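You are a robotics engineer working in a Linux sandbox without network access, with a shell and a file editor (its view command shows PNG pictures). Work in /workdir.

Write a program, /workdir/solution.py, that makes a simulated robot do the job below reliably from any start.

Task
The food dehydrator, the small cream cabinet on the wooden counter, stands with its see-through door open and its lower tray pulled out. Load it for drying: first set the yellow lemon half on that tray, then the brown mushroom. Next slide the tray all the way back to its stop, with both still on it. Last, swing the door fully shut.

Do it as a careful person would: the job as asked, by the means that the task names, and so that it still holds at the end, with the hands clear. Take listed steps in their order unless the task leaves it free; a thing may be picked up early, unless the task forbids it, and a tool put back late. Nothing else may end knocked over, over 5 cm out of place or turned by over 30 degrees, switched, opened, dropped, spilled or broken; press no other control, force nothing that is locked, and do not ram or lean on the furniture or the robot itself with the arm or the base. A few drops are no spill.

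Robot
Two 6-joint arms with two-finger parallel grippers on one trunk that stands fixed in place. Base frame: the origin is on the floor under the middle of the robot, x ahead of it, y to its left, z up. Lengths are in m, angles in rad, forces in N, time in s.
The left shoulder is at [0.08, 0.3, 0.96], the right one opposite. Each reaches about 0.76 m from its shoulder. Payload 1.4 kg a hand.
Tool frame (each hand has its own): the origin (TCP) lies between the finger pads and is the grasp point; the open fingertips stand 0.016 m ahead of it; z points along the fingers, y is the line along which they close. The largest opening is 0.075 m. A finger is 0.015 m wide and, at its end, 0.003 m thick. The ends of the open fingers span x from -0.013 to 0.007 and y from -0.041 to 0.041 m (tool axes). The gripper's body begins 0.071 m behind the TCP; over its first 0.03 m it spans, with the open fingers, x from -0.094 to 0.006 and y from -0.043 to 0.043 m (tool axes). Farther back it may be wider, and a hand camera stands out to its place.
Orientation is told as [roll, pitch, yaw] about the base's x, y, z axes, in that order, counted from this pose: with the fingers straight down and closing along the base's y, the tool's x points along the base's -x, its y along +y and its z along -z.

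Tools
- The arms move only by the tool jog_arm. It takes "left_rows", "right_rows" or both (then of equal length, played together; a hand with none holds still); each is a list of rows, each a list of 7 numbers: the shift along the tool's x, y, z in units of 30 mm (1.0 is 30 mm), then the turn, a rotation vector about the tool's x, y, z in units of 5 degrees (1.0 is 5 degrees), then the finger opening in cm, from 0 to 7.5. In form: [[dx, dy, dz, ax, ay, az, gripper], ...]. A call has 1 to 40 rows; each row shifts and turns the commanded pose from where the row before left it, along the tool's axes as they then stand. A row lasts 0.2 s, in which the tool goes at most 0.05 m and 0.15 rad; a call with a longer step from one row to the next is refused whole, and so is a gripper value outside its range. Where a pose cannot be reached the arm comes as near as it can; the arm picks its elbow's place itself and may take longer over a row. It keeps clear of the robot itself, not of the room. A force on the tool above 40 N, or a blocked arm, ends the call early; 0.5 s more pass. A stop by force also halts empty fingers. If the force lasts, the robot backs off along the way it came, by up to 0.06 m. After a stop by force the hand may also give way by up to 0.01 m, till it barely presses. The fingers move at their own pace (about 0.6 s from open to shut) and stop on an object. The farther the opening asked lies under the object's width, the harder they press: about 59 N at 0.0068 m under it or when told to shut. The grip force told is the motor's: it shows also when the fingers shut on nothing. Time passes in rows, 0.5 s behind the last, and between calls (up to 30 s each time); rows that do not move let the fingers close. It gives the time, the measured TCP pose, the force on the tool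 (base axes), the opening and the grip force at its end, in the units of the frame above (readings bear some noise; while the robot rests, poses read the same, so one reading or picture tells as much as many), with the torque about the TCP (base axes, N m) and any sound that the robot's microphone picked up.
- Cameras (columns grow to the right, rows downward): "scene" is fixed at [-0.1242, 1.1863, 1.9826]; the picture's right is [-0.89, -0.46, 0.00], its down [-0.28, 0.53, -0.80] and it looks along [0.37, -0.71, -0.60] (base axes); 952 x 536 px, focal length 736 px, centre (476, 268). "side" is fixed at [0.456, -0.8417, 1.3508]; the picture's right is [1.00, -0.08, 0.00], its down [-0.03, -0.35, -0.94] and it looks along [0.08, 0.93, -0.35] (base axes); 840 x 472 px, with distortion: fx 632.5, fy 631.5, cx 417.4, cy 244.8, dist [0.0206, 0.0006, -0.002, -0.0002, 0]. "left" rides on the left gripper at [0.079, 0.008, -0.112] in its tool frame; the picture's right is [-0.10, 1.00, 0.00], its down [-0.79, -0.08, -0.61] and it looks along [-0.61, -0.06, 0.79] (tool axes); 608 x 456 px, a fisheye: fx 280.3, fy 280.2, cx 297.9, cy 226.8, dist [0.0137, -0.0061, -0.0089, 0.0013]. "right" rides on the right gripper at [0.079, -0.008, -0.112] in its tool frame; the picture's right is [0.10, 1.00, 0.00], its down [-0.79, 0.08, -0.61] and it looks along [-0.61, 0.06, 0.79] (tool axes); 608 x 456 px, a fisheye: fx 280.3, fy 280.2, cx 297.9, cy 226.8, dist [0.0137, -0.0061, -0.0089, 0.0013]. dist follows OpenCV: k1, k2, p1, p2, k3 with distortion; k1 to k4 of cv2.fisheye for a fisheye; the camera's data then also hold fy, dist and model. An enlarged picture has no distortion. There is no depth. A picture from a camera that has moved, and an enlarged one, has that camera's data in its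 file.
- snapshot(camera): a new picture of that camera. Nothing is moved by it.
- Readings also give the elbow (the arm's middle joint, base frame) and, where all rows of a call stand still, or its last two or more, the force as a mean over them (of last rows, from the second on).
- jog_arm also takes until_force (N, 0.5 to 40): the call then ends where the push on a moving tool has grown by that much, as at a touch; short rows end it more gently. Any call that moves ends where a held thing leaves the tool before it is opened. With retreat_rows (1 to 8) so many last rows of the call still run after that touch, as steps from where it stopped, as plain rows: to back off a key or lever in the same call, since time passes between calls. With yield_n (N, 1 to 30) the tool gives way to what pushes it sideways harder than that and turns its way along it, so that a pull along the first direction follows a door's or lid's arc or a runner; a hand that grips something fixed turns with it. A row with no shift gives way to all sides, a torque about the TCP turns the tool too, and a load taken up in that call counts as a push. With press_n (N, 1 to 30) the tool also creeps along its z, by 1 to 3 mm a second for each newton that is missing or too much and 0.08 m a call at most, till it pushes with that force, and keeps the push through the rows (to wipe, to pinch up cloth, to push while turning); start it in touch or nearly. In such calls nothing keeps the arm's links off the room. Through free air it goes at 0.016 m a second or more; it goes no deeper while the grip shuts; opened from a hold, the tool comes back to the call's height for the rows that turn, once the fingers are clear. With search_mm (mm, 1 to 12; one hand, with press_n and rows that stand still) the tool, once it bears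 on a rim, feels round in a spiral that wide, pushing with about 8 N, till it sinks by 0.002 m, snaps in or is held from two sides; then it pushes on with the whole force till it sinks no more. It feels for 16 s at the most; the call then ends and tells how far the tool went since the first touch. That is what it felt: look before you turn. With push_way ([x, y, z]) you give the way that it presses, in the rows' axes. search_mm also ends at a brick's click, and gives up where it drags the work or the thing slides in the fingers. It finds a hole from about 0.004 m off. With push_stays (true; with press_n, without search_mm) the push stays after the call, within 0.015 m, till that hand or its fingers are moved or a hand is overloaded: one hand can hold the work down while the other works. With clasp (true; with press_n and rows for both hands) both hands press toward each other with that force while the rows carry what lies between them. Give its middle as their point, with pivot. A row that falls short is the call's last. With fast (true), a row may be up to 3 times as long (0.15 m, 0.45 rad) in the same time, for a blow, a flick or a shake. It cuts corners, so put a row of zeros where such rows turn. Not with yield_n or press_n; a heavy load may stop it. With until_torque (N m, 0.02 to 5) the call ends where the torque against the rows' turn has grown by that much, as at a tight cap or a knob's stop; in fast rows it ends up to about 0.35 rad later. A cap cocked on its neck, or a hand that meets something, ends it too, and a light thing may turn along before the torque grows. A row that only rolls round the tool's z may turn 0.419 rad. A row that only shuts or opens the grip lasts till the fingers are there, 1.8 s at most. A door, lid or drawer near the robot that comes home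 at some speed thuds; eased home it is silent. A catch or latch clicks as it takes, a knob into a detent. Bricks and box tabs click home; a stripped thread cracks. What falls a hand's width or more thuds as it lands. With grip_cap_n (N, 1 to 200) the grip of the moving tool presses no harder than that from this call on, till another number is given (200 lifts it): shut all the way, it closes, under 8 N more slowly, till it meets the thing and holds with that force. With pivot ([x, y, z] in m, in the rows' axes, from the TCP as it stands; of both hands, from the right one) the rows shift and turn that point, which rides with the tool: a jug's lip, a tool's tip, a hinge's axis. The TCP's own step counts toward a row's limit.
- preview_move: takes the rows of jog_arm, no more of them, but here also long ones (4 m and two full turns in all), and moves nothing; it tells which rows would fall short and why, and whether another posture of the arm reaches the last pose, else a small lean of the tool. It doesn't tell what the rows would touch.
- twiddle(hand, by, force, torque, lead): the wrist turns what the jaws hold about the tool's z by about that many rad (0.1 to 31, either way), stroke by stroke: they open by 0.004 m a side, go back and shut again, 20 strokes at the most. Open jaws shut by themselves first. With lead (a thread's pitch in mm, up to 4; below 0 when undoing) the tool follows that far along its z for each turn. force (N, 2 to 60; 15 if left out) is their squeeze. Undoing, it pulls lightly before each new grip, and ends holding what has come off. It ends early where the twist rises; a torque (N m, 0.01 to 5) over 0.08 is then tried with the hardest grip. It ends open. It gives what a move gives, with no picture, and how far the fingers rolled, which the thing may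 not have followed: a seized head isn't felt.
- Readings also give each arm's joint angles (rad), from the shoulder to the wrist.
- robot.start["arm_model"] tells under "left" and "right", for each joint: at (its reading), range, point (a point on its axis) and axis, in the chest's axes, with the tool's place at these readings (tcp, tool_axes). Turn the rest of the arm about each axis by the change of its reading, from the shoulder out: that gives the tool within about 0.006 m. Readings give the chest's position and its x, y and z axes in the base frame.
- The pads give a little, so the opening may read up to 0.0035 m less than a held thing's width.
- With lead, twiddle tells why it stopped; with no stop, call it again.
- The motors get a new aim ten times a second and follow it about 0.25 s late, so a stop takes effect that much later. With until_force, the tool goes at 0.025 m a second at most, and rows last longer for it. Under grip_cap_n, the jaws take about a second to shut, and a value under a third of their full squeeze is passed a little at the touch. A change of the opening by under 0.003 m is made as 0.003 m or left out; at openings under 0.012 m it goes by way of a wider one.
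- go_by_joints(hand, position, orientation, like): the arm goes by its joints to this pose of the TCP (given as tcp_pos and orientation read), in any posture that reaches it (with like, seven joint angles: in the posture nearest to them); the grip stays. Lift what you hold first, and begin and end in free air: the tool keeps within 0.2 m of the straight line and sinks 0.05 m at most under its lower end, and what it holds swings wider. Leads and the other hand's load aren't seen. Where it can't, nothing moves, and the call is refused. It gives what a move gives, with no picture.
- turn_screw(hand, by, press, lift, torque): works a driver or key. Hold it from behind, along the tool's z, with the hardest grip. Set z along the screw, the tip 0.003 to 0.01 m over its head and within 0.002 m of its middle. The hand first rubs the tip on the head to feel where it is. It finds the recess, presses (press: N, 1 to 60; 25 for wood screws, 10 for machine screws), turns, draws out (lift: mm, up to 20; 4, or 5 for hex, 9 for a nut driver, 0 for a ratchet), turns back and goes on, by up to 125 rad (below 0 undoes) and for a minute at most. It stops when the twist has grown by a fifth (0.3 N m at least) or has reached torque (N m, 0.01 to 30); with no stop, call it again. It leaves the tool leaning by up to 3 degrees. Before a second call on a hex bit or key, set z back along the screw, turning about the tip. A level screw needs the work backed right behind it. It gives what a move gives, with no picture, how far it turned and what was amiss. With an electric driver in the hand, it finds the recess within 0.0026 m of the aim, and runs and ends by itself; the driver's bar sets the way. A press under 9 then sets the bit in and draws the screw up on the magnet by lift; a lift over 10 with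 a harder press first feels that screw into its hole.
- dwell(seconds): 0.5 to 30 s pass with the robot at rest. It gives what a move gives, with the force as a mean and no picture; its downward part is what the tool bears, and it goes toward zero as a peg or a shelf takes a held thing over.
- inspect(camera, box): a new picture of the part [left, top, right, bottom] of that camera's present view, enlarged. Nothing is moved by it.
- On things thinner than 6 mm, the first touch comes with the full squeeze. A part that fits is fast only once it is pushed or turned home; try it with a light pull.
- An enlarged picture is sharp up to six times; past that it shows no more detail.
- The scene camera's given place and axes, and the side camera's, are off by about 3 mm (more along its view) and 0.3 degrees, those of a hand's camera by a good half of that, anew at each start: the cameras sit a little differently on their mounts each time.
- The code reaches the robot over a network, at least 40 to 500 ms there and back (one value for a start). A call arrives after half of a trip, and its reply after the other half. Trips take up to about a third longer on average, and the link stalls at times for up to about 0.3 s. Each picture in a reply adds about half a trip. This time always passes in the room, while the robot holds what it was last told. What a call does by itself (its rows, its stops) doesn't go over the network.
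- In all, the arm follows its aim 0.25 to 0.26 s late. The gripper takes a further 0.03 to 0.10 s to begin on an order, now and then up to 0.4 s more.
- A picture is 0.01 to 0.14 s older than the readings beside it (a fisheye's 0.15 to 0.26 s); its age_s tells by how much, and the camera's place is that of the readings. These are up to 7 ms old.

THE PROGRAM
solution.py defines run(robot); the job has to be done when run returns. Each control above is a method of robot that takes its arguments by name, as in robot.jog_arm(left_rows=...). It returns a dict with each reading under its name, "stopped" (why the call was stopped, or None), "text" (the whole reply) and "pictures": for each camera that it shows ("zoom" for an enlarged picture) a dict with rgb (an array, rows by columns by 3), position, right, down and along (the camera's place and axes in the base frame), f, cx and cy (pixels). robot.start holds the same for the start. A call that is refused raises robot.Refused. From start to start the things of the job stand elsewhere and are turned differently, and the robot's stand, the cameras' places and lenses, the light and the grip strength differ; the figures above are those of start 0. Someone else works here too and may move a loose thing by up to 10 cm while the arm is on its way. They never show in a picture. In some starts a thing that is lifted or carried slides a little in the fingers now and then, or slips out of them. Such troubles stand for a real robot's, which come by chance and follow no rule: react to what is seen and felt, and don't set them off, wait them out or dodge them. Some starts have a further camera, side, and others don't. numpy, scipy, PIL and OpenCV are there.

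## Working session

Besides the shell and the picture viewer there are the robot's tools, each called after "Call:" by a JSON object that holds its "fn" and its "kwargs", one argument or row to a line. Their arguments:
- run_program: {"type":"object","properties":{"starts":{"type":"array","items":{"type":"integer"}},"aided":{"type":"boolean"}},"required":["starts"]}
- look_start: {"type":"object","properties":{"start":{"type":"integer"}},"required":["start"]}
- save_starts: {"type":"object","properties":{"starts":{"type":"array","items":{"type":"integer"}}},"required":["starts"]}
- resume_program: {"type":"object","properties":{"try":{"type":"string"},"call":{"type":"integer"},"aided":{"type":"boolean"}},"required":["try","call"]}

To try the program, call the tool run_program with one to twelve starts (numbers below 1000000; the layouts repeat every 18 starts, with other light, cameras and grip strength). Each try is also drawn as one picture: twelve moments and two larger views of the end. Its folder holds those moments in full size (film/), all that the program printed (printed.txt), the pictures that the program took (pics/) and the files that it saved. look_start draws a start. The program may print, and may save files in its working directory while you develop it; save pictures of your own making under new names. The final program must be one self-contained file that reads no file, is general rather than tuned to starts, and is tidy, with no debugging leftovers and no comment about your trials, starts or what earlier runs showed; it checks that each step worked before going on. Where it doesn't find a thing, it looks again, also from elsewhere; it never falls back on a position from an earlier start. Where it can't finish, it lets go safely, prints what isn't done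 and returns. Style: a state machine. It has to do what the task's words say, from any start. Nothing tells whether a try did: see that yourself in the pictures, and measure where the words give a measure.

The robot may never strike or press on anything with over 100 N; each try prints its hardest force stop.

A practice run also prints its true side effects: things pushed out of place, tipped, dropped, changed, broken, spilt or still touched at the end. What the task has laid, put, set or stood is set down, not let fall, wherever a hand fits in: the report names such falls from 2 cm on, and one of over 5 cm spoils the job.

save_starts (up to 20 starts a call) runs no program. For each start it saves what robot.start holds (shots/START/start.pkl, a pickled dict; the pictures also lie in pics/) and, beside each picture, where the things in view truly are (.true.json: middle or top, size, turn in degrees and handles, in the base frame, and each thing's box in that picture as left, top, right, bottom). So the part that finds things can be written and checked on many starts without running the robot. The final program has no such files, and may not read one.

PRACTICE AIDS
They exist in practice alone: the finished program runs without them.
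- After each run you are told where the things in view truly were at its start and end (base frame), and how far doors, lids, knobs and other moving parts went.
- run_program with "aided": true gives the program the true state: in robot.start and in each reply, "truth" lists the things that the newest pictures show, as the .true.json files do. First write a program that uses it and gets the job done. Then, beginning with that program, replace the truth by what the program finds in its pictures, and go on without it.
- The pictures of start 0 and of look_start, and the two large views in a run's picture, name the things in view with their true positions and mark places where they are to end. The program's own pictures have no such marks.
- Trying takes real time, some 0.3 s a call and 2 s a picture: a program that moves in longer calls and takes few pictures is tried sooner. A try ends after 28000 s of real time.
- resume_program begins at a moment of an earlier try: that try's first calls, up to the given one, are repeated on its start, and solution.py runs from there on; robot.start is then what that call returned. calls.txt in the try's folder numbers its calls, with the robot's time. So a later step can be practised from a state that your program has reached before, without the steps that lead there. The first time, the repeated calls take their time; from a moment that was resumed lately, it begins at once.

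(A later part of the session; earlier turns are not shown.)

View /workdir/dev/m_scene0.png

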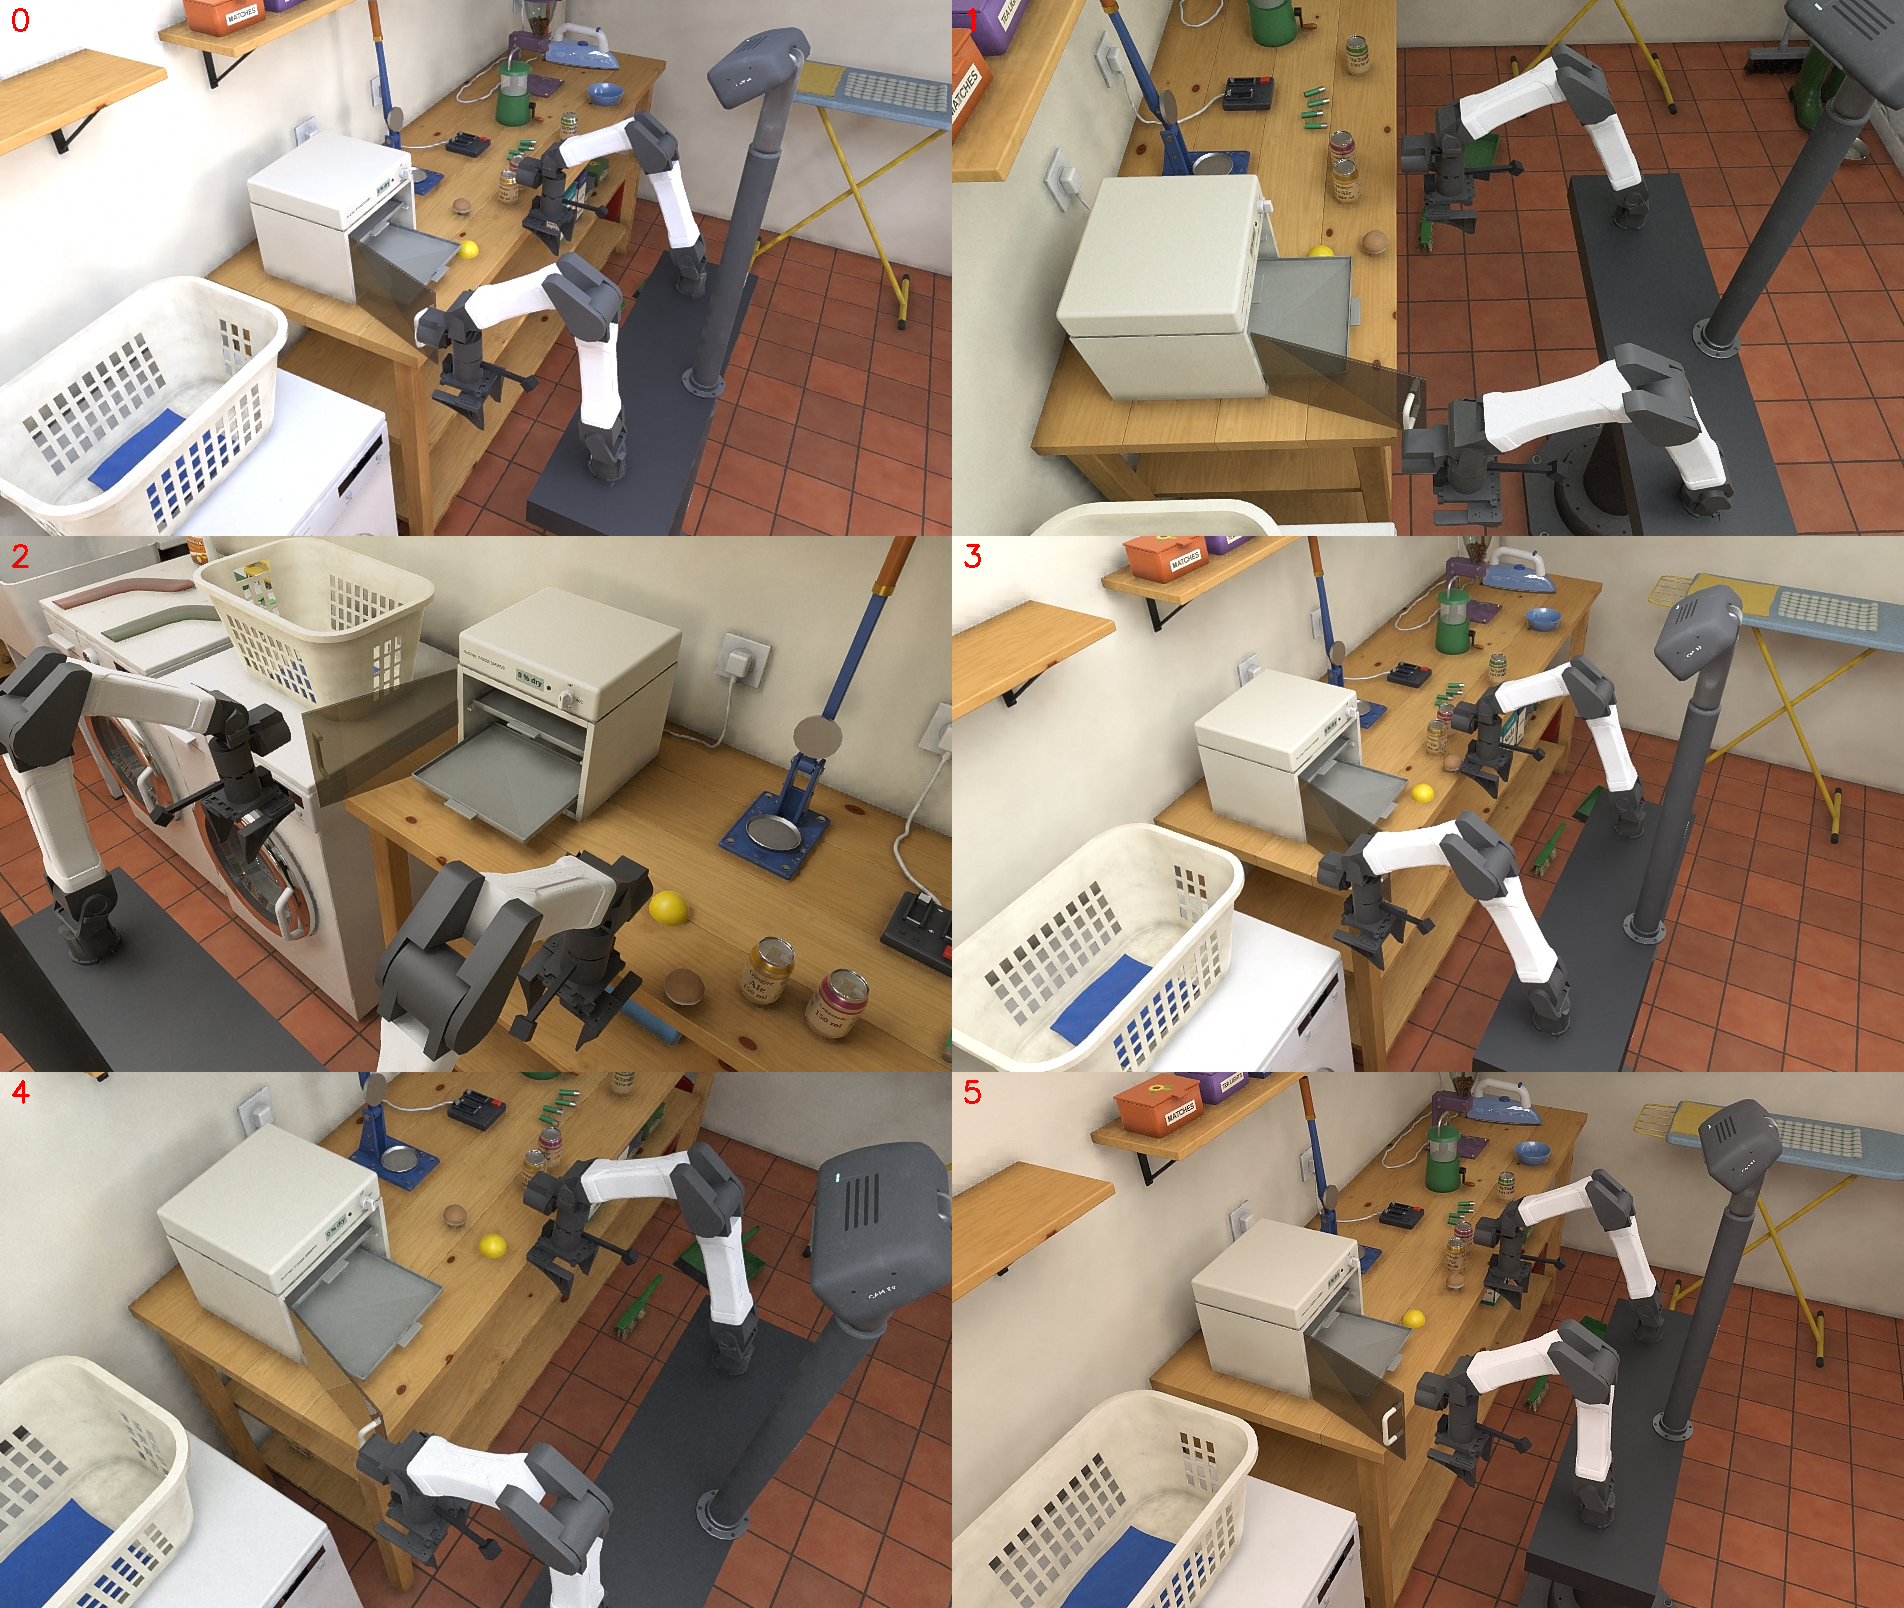

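View /workdir/dev/m_scene1.png

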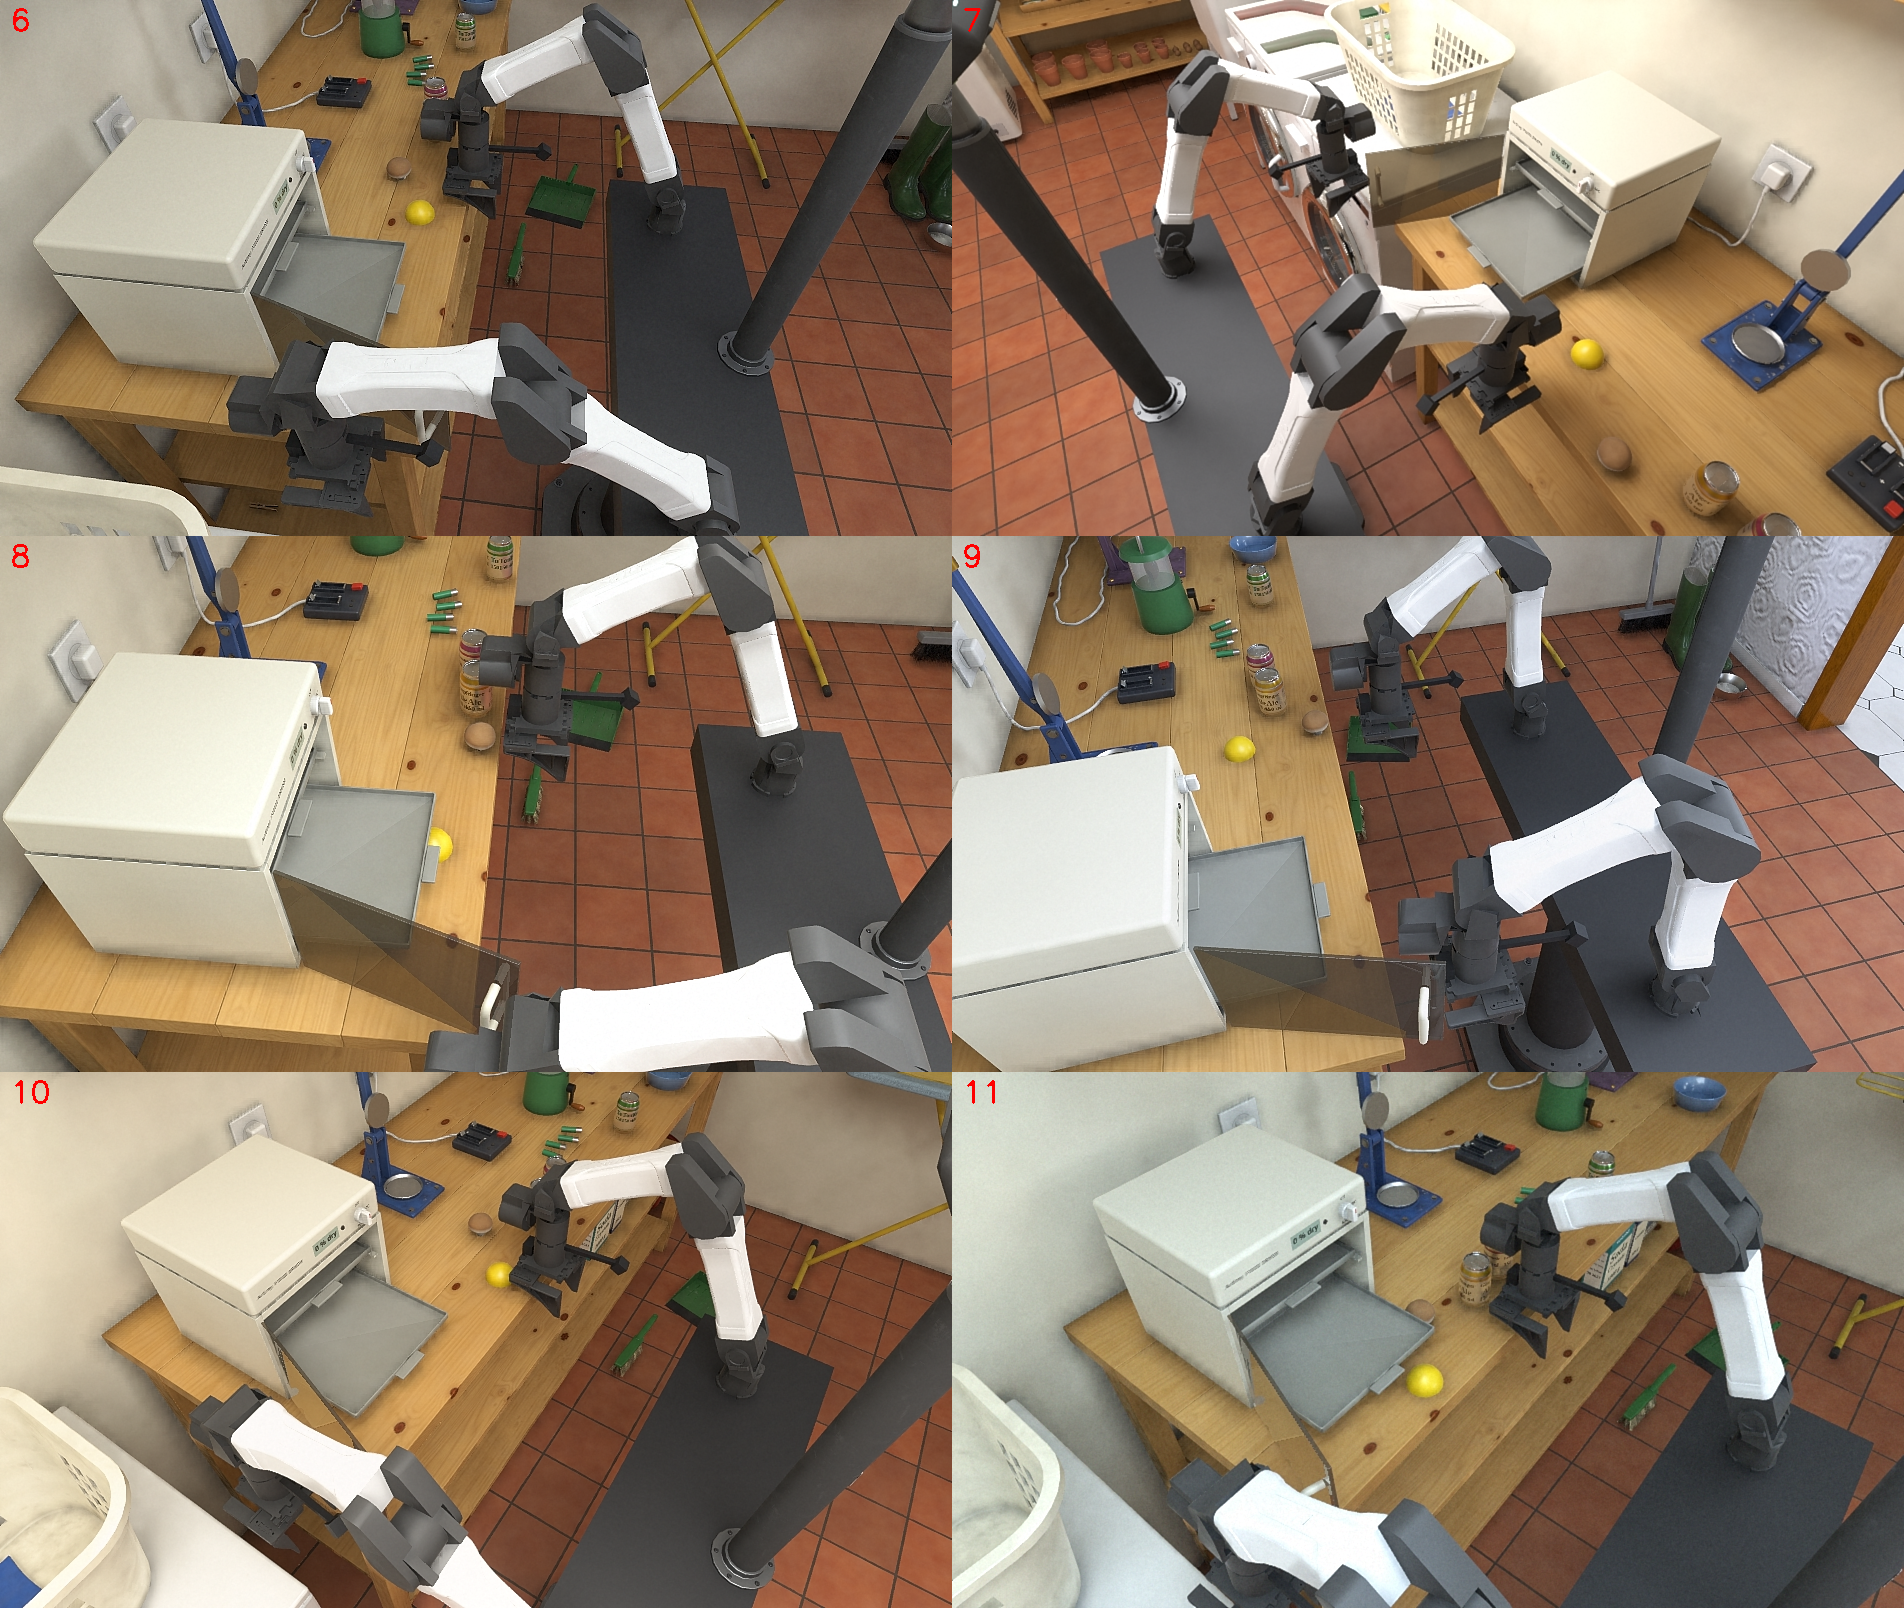

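View /workdir/dev/m_scene2.png

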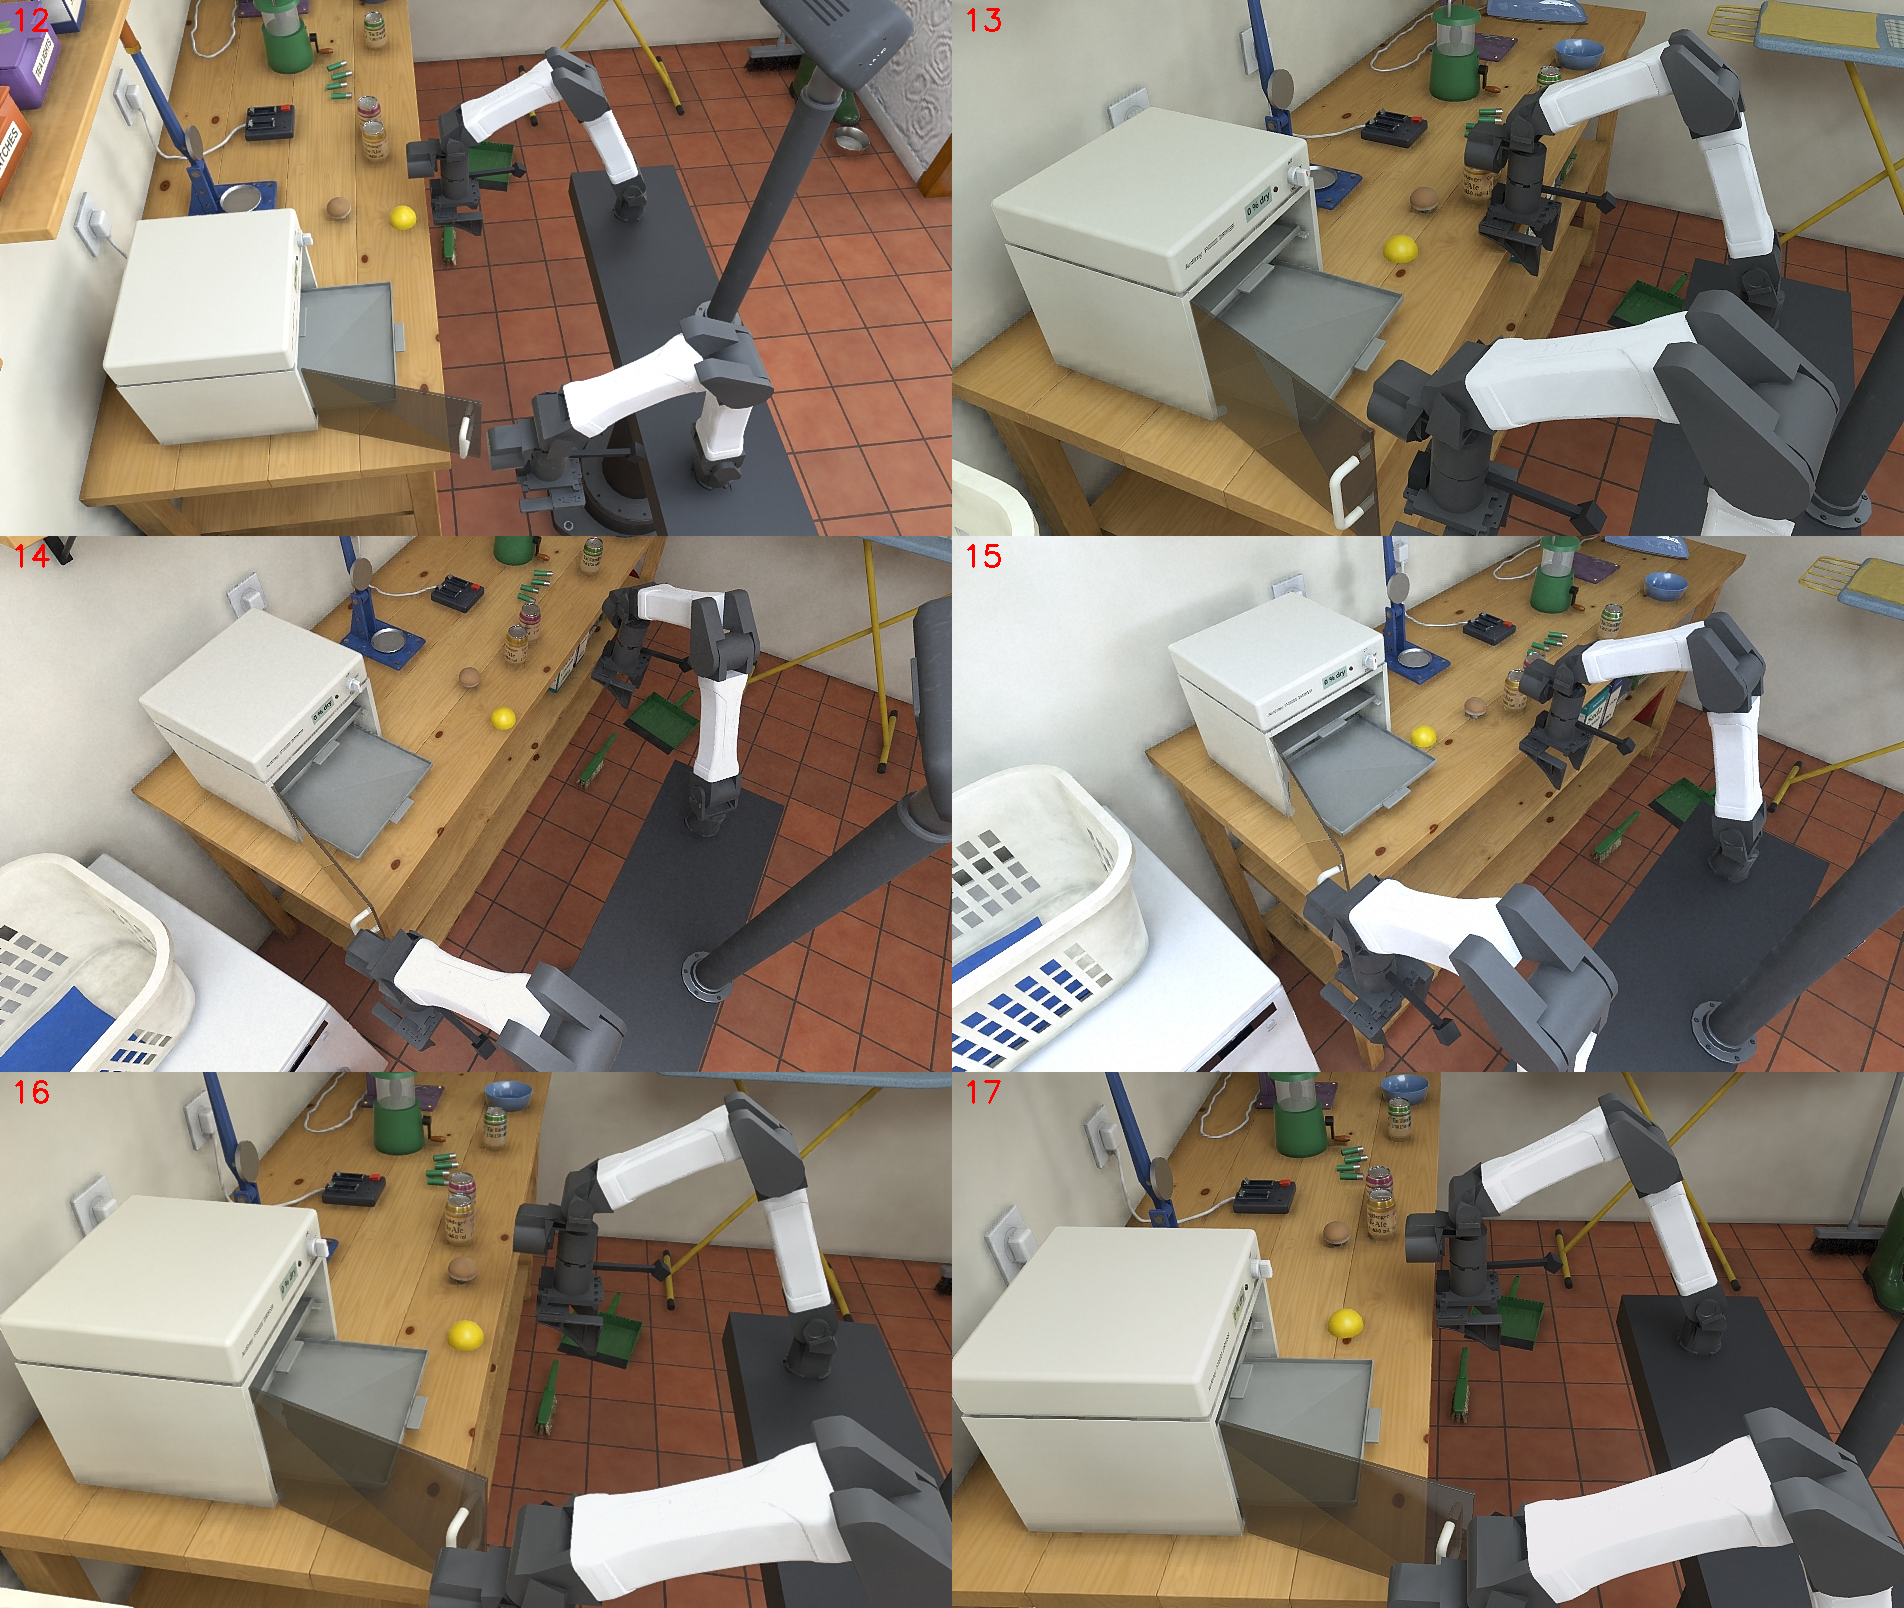

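View /workdir/dev/m_side1.png

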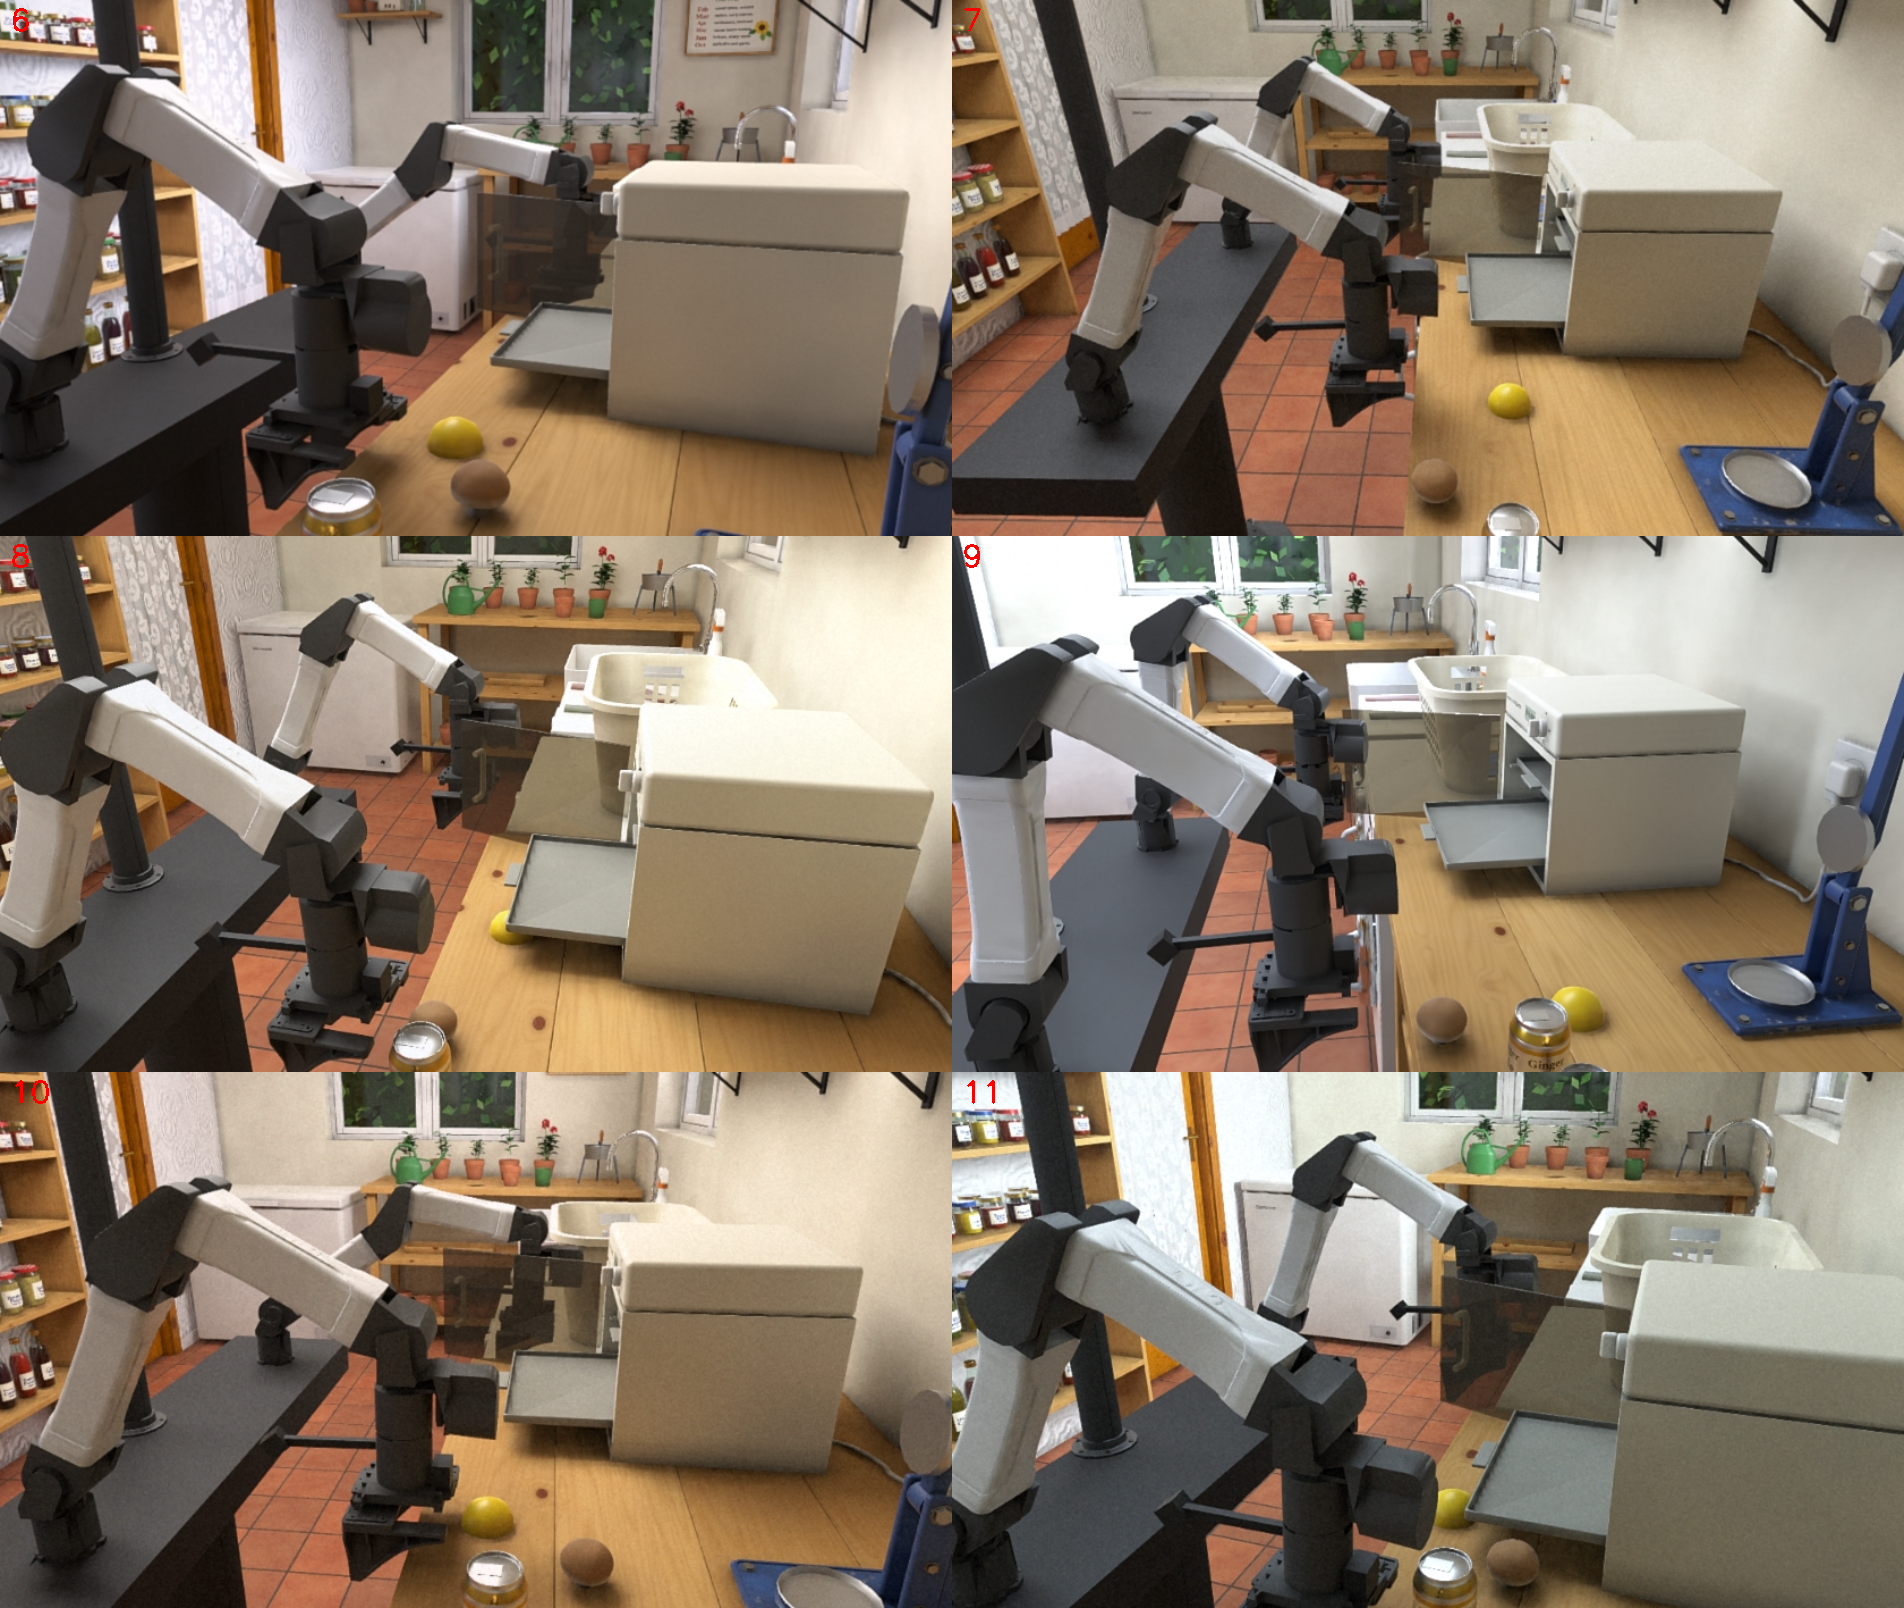

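```bash
cd /workdir; cat > dev/base.py <<'E'
import pickle, time, os
import numpy as np, cv2
from scipy.spatial.transform import Rotation as Rot
np.set_printoptions(precision=4, suppress=True, linewidth=200)
DOWN = np.diag([-1.0, 1.0, -1.0])
def rpy_to_R(o): return Rot.from_euler('xyz', o).as_matrix() @ DOWN
def tool_R(yaw, tilt, roll=0.0):
    return Rot.from_euler('ZY', [yaw, -tilt]).as_matrix() @ DOWN @ Rot.from_euler('z', roll).as_matrix()
class Rig:
    def __init__(s, robot):
        s.r = robot; s.last = robot.start; s.log = []
        s.cmd = {h: s.pose(h) for h in ('left', 'right')}
        s.grip = {'left': 7.5, 'right': 7.5}
    def pose(s, h): return np.array(s.last[h + '_tcp_pos']), rpy_to_R(s.last[h + '_orientation'])
    def rows(s, h, p, R, step=0.025, astep=0.09):
        p0, R0 = s.cmd[h]
        w = Rot.from_matrix(R0.T @ R).as_rotvec()
        n = int(max(1, np.ceil(np.linalg.norm(p - p0) / step), np.ceil(np.linalg.norm(w) / astep)))
        out = []
        for i in range(n):
            Ri = R0 @ Rot.from_rotvec(w * i / n).as_matrix()
            out.append([*(Ri.T @ (p - p0) / n / 0.03), *(np.degrees(w) / n / 5), s.grip[h]])
        return [[float(v) for v in r] for r in out]
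    def move(s, h, p, R, step=0.025, hold=0, **kw):
        p = np.array(p, float)
        rows = s.rows(h, p, R, step) + [[0, 0, 0, 0, 0, 0, s.grip[h]]] * hold
        for i in range(0, len(rows), 40):
            s.last = s.r.jog_arm(**{h + '_rows': rows[i:i + 40]}, **kw)
        s.cmd[h] = (p, R)
        q, Q = s.pose(h)
        print(h, 't', s.last['time'], 'cmd', p, 'err', (q - p) * 1000, 'rot', np.degrees(Rot.from_matrix(Q @ R.T).as_rotvec()).round(1), 'F', s.last[h + '_wrist_force'], 'w', s.last[h + '_grip_width'], s.last[h+'_gripper_force'], 'stop', s.last['stopped'], list(s.last.get('pictures', {})))
        return s.last
    def keep(s, tag, rep):
        s.log.append((tag, rep))
    def dump(s):
        pickle.dump(s.log, open('log.pkl', 'wb'))
E
cat dev/base.py > solution.py; cat >> solution.py <<'E'
def run(robot):
    print(os.getcwd())
    g = Rig(robot)
    p, R = g.pose('right')
    r = g.move('right', p + [0, 0, 0.15], tool_R(0, 0)); print(r['text']); print(r.keys()); g.keep('a', r)
    def shots(tag):
        for c in ('side', 'scene'):
            cam = robot.start['pictures'][c]
            q, Q = g.pose('right')
            d = q + Q @ [-0.02, 0, -0.11] - cam['position']
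            z = d @ cam['along']
            u, v = cam['cx'] + cam['f'] * (d @ cam['right']) / z, cam['cy'] + cam['f'] * (d @ cam['down']) / z
            k = cam['f'] * 0.17 / z
            H, W = cam['rgb'].shape[:2]
            box = [int(max(0, u - k)), int(max(0, v - k)), int(min(W, u + k)), int(min(H, v + k))]
            r = robot.inspect(camera=c, box=box); g.keep(tag + c, r)
        r = robot.snapshot(camera='right'); g.keep(tag + 'hand', r)
        return r
    g.move('right', [0.42, -0.2, 1.0], tool_R(0, 0)); r = shots('p0'); print(r['text'], r.keys())
    g.move('right', [0.45, -0.2, 1.05], tool_R(0, np.radians(45))); shots('p1')
    g.move('right', [0.5, -0.2, 1.08], tool_R(0, np.radians(85), np.radians(90))); shots('p2')
    g.grip['right'] = 0
    g.move('right', [0.5, -0.2, 1.08], tool_R(0, np.radians(85), np.radians(-90))); shots('p3')
    g.grip['right'] = 7.5
    g.move('right', [0.5, -0.1, 1.05], tool_R(0.4, np.radians(55))); shots('p4')
    g.move('right', [0.6, -0.02, 1.0], tool_R(0.45, np.radians(55))); shots('p5')
    g.dump()
E
```

```text
(no output)
```

Call:
{"fn": "run_program", "kwargs": {
  "starts": [2],
  "aided": true
}}

```text
start 2: the program ran to its end; ended at 30 s after 25 calls; force stops 0; side effects: none; picture: runs/002_start2/film.png
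truly, at the start (base frame, m): lemon half middle [0.646, -0.318, 0.915], turned 23.0 degrees; lower dehydrator tray mesh top [0.69, 0.03, 0.943], turned -90.0 degrees; mushroom middle [0.523, -0.403, 0.922], turned 171.0 degrees; lower dehydrator tray middle [0.687, 0.03, 0.943], slid to 0.16 (shut 0.0, open 0.17); dehydrator door middle [0.576, 0.211, 1.0], turned to 108.0 degrees (shut 0.0, open 110.0); tumble dryer start button middle [0.501, 0.415, 0.76], slid to -0.0 (shut 0.0, open 0.002); empty ginger ale can middle [0.6, -0.475, 0.944], turned -90.0 degrees; tumble dryer power button middle [0.501, 0.52, 0.76], slid to -0.0 (shut 0.0, open 0.002); empty lemonade can middle [0.61, -0.56, 0.944], turned -90.0 degrees; tumble dryer program dial middle [0.493, 0.675, 0.776], turned to 0.0 degrees (shut 0.0, open 315.0)
truly, at the end (base frame, m): lemon half middle [0.646, -0.318, 0.915], turned 23.0 degrees; lower dehydrator tray mesh top [0.69, 0.03, 0.943], turned -90.0 degrees; mushroom middle [0.523, -0.403, 0.922], turned 171.0 degrees; lower dehydrator tray middle [0.687, 0.03, 0.943], slid to 0.16 (shut 0.0, open 0.17); dehydrator door middle [0.576, 0.211, 1.0], turned to 108.0 degrees (shut 0.0, open 110.0); dehydrator dial middle [0.709, -0.06, 1.13], turned to 0.0 degrees (shut 0.0, open 180.0); tumble dryer start button middle [0.501, 0.415, 0.76], slid to -0.0 (shut 0.0, open 0.002); upper dehydrator tray middle [0.847, 0.03, 1.018], slid to 0.0 (shut 0.0, open 0.17); food dehydrator middle [0.85, 0.03, 1.03], turned -90.0 degrees; tumble dryer power button middle [0.501, 0.52, 0.76], slid to -0.0 (shut 0.0, open 0.002); tumble dryer program dial middle [0.493, 0.675, 0.776], turned to 0.0 degrees (shut 0.0, open 315.0)
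truly, parts that move: lower dehydrator tray slides from 0 (shut) to 170 (open) mm: 160 at the start, 160 to 160 on the way, 160 at the end; dehydrator door turns from 0 (shut) to 110 (open) degrees: 108 at the start, 108 to 108 on the way, 108 at the end; tumble dryer start button slides from 0 (shut) to 2 (open) mm: -0 at the start, -0 to -0 on the way, -0 at the end; tumble dryer power button slides from 0 (shut) to 2 (open) mm: -0 at the start, -0 to -0 on the way, -0 at the end; tumble dryer program dial turns from 0 (shut) to 315 (open) degrees: 0 at the start, 0 to 0 on the way, 0 at the end; dehydrator dial turns from 0 (shut) to 180 (open) degrees: 0 at the start, 0 to 0 on the way, 0 at the end; upper dehydrator tray slides from 0 (shut) to 170 (open) mm: 0 at the start, 0 to 0 on the way, 0 at the end
/workdir/runs/002_start2
right t 2.1 cmd [ 0.3936 -0.2978  1.0341] err [ -0.9  -0.6 -25.3] rot [0.3 0.2 0.2] F [-0.5, -0.1, -1.2] w 0.075 0.0 stop None []
time: 2.1
left_tcp_pos: [0.3057, 0.3024, 0.8845]
left_orientation: [0.007, 0.0, 0.0]
left_wrist_force: [0.6, 0.0, 0.6]
left_wrist_torque: [-0.01, 0.01, 0.01]
left_grip_width: 0.075
left_gripper_force: 0.1
left_joint angles: [-0.005, 0.14, 0.0, 2.065, 0.935, 1.578, -0.003]
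left_elbow: [0.117, 0.3, 1.221]
right_tcp_pos: [0.3927, -0.2984, 1.0088]
right_orientation: [0.005, 0.003, 0.004]
right_wrist_force: [-0.5, -0.1, -1.2]
right_wrist_torque: [-0.02, 0.01, -0.06]
right_grip_width: 0.075
right_gripper_force: 0.0
right_joint angles: [0.002, 0.431, 0.0, 1.183, 1.531, 1.566, -0.002]
right_elbow: [0.19, -0.3001, 1.2]
right hand out of reach, approached as far as the arm can: row 7 (row 7: joint 4 at its end (1 is at the shoulder); short by 0.024 m and 0.0 rad)
right joints allow a turn about the tool's z of: [2.094, -2.094]
chest position: [-0.0002, 0.0001, 0.9601]
chest axes: [[1.0, 0.0, 0.0], [0.0, 1.0, 0.0], [0.0, 0.0, 1.0]]
dict_keys(['stopped', 'text', 'time', 'left_tcp_pos', 'left_orientation', 'left_wrist_force', 'left_wrist_torque', 'left_grip_width', 'left_gripper_force', 'left_joint angles', 'left_elbow', 'right_tcp_pos', 'right_orientation', 'right_wrist_force', 'right_wrist_torque', 'right_grip_width', 'right_gripper_force', 'right_joint angles', 'right_elbow', 'right hand out of reach, approached as far as the arm can', "right joints allow a turn about the tool's z of", 'chest position', 'chest axes', 'truth', 'pictures'])
right t 3.8 cmd [ 0.42 -0.2   1.  ] err [ -3.   -2.  -23.1] rot [0.4 0.4 0.5] F [-6.0, -2.5, -2.1] w 0.075 0.0 stop None []
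taken dict_keys(['stopped', 'text', 'taken', 'truth', 'pictures'])
right t 7.1 cmd [ 0.45 -0.2   1.05] err [  1.5   0.8 -24.8] rot [ 0.4  0.3 -0.2] F [3.9, 0.9, 1.9] w 0.075 0.1 stop None []
right t 12.4 cmd [ 0.5  -0.2   1.08] err [ -0.2  -1.4 -20.2] rot [ 0.  -0.5  0.5] F [-1.8, -0.5, 2.5] w 0.075 0.1 stop None []
right t 21.2 cmd [ 0.5  -0.2   1.08] err [  0.   -0.9 -19.9] rot [ 0.7 -0.7  0.1] F [0.1, -0.6, -0.1] w 0.0 33.0 stop None []
right t 26.3 cmd [ 0.5  -0.1   1.05] err [ -1.6  -1.2 -21.5] rot [-0.2 -0.9  0.4] F [-5.2, -2.1, -2.5] w 0.075 0.1 stop None []
right t 29.0 cmd [ 0.6  -0.02  1.  ] err [  0.6  -2.6 -17.8] rot [ 0.5 -0.7 -0.2] F [-9.4, -4.7, -2.1] w 0.075 0.0 stop None []
```

```bash
cd /workdir; ls runs/002_start2 runs/002_start2/pics | head -70; cat runs/002_start2/calls.txt | head -8; python3 - <<'E'
import pickle, cv2, numpy as np
L=pickle.load(open('runs/002_start2/log.pkl','rb'))
ims=[]
for t,r in L:
    for c,p in r.get('pictures',{}).items():
        print(t,c,{a:(b if a!='rgb' else b.shape) for a,b in p.items()} if t.startswith('p0') else p['rgb'].shape)
        if c=='zoom' and 'side' in t: ims.append(cv2.resize(p['rgb'][:,:,::-1],(600,600)))
cv2.imwrite('dev/a.png',np.vstack([np.hstack(ims[:3]),np.hstack(ims[3:6])]))
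E
```

```text
runs/002_start2:
calls.txt
film
film.png
log.pkl
pics
printed.txt
solution.py

runs/002_start2/pics:
000_left.json
000_left.png
000_right.json
000_right.png
000_scene.json
000_scene.png
000_side.json
000_side.png
003_zoom.json
003_zoom.png
004_zoom.json
004_zoom.png
005_right.json
005_right.png
008_zoom.json
008_zoom.png
009_zoom.json
009_zoom.png
010_right.json
010_right.png
013_zoom.json
013_zoom.png
014_zoom.json
014_zoom.png
015_right.json
015_right.png
018_zoom.json
018_zoom.png
019_zoom.json
019_zoom.png
020_right.json
020_right.png
023_zoom.json
023_zoom.png
024_zoom.json
024_zoom.png
025_right.json
025_right.png
027_zoom.json
027_zoom.png
028_zoom.json
028_zoom.png
029_right.json
029_right.png
1 2.1 s jog_arm
2 3.8 s jog_arm
3 4.0 s inspect
4 4.2 s inspect
5 4.5 s snapshot
6 7.1 s jog_arm
7 7.3 s inspect
8 7.5 s inspect
p0side zoom {'position': array([ 0.6533, -0.9321,  1.3831]), 'right': array([0.9908, 0.1353, 0.    ]), 'down': array([ 0.0522, -0.3824, -0.9225]), 'along': array([-0.1248,  0.914 , -0.386 ]), 'f': 1124.5, 'cx': 580.4, 'cy': 261.1, 'age_s': 0.074, 'rgb': (475, 840, 3)}
p0scene zoom {'position': array([-0.0343, -0.5318,  1.673 ]), 'right': array([ 0.6554, -0.7553,  0.    ]), 'down': array([-0.4971, -0.4313, -0.7529]), 'along': array([ 0.5686,  0.4934, -0.6582]), 'f': 1286.9, 'cx': 381.2, 'cy': 166.5, 'age_s': 0.093, 'rgb': (536, 952, 3)}
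p0hand right {'position': array([ 0.3384, -0.211 ,  1.0904]), 'right': array([-0.106 ,  0.9943,  0.0087]), 'down': array([0.7896, 0.0788, 0.6084]), 'along': array([ 0.6043,  0.0713, -0.7936]), 'f': 280.3, 'cx': 297.9, 'cy': 226.8, 'fy': 280.2, 'dist': array([ 0.0137, -0.0061, -0.0089,  0.0013]), 'model': 'fisheye', 'age_s': 0.215, 'rgb': (456, 608, 3)}
p1side zoom (475, 840, 3)
p1scene zoom (536, 952, 3)
p1hand right (456, 608, 3)
p2side zoom (475, 840, 3)
p2scene zoom (536, 952, 3)
p2hand right (456, 608, 3)
p3side zoom (475, 840, 3)
p3scene zoom (536, 952, 3)
p3hand right (456, 608, 3)
p4side zoom (475, 840, 3)
p4scene zoom (536, 952, 3)
p4hand right (456, 608, 3)
p5side zoom (475, 840, 3)
p5scene zoom (536, 952, 3)
p5hand right (456, 608, 3)
```

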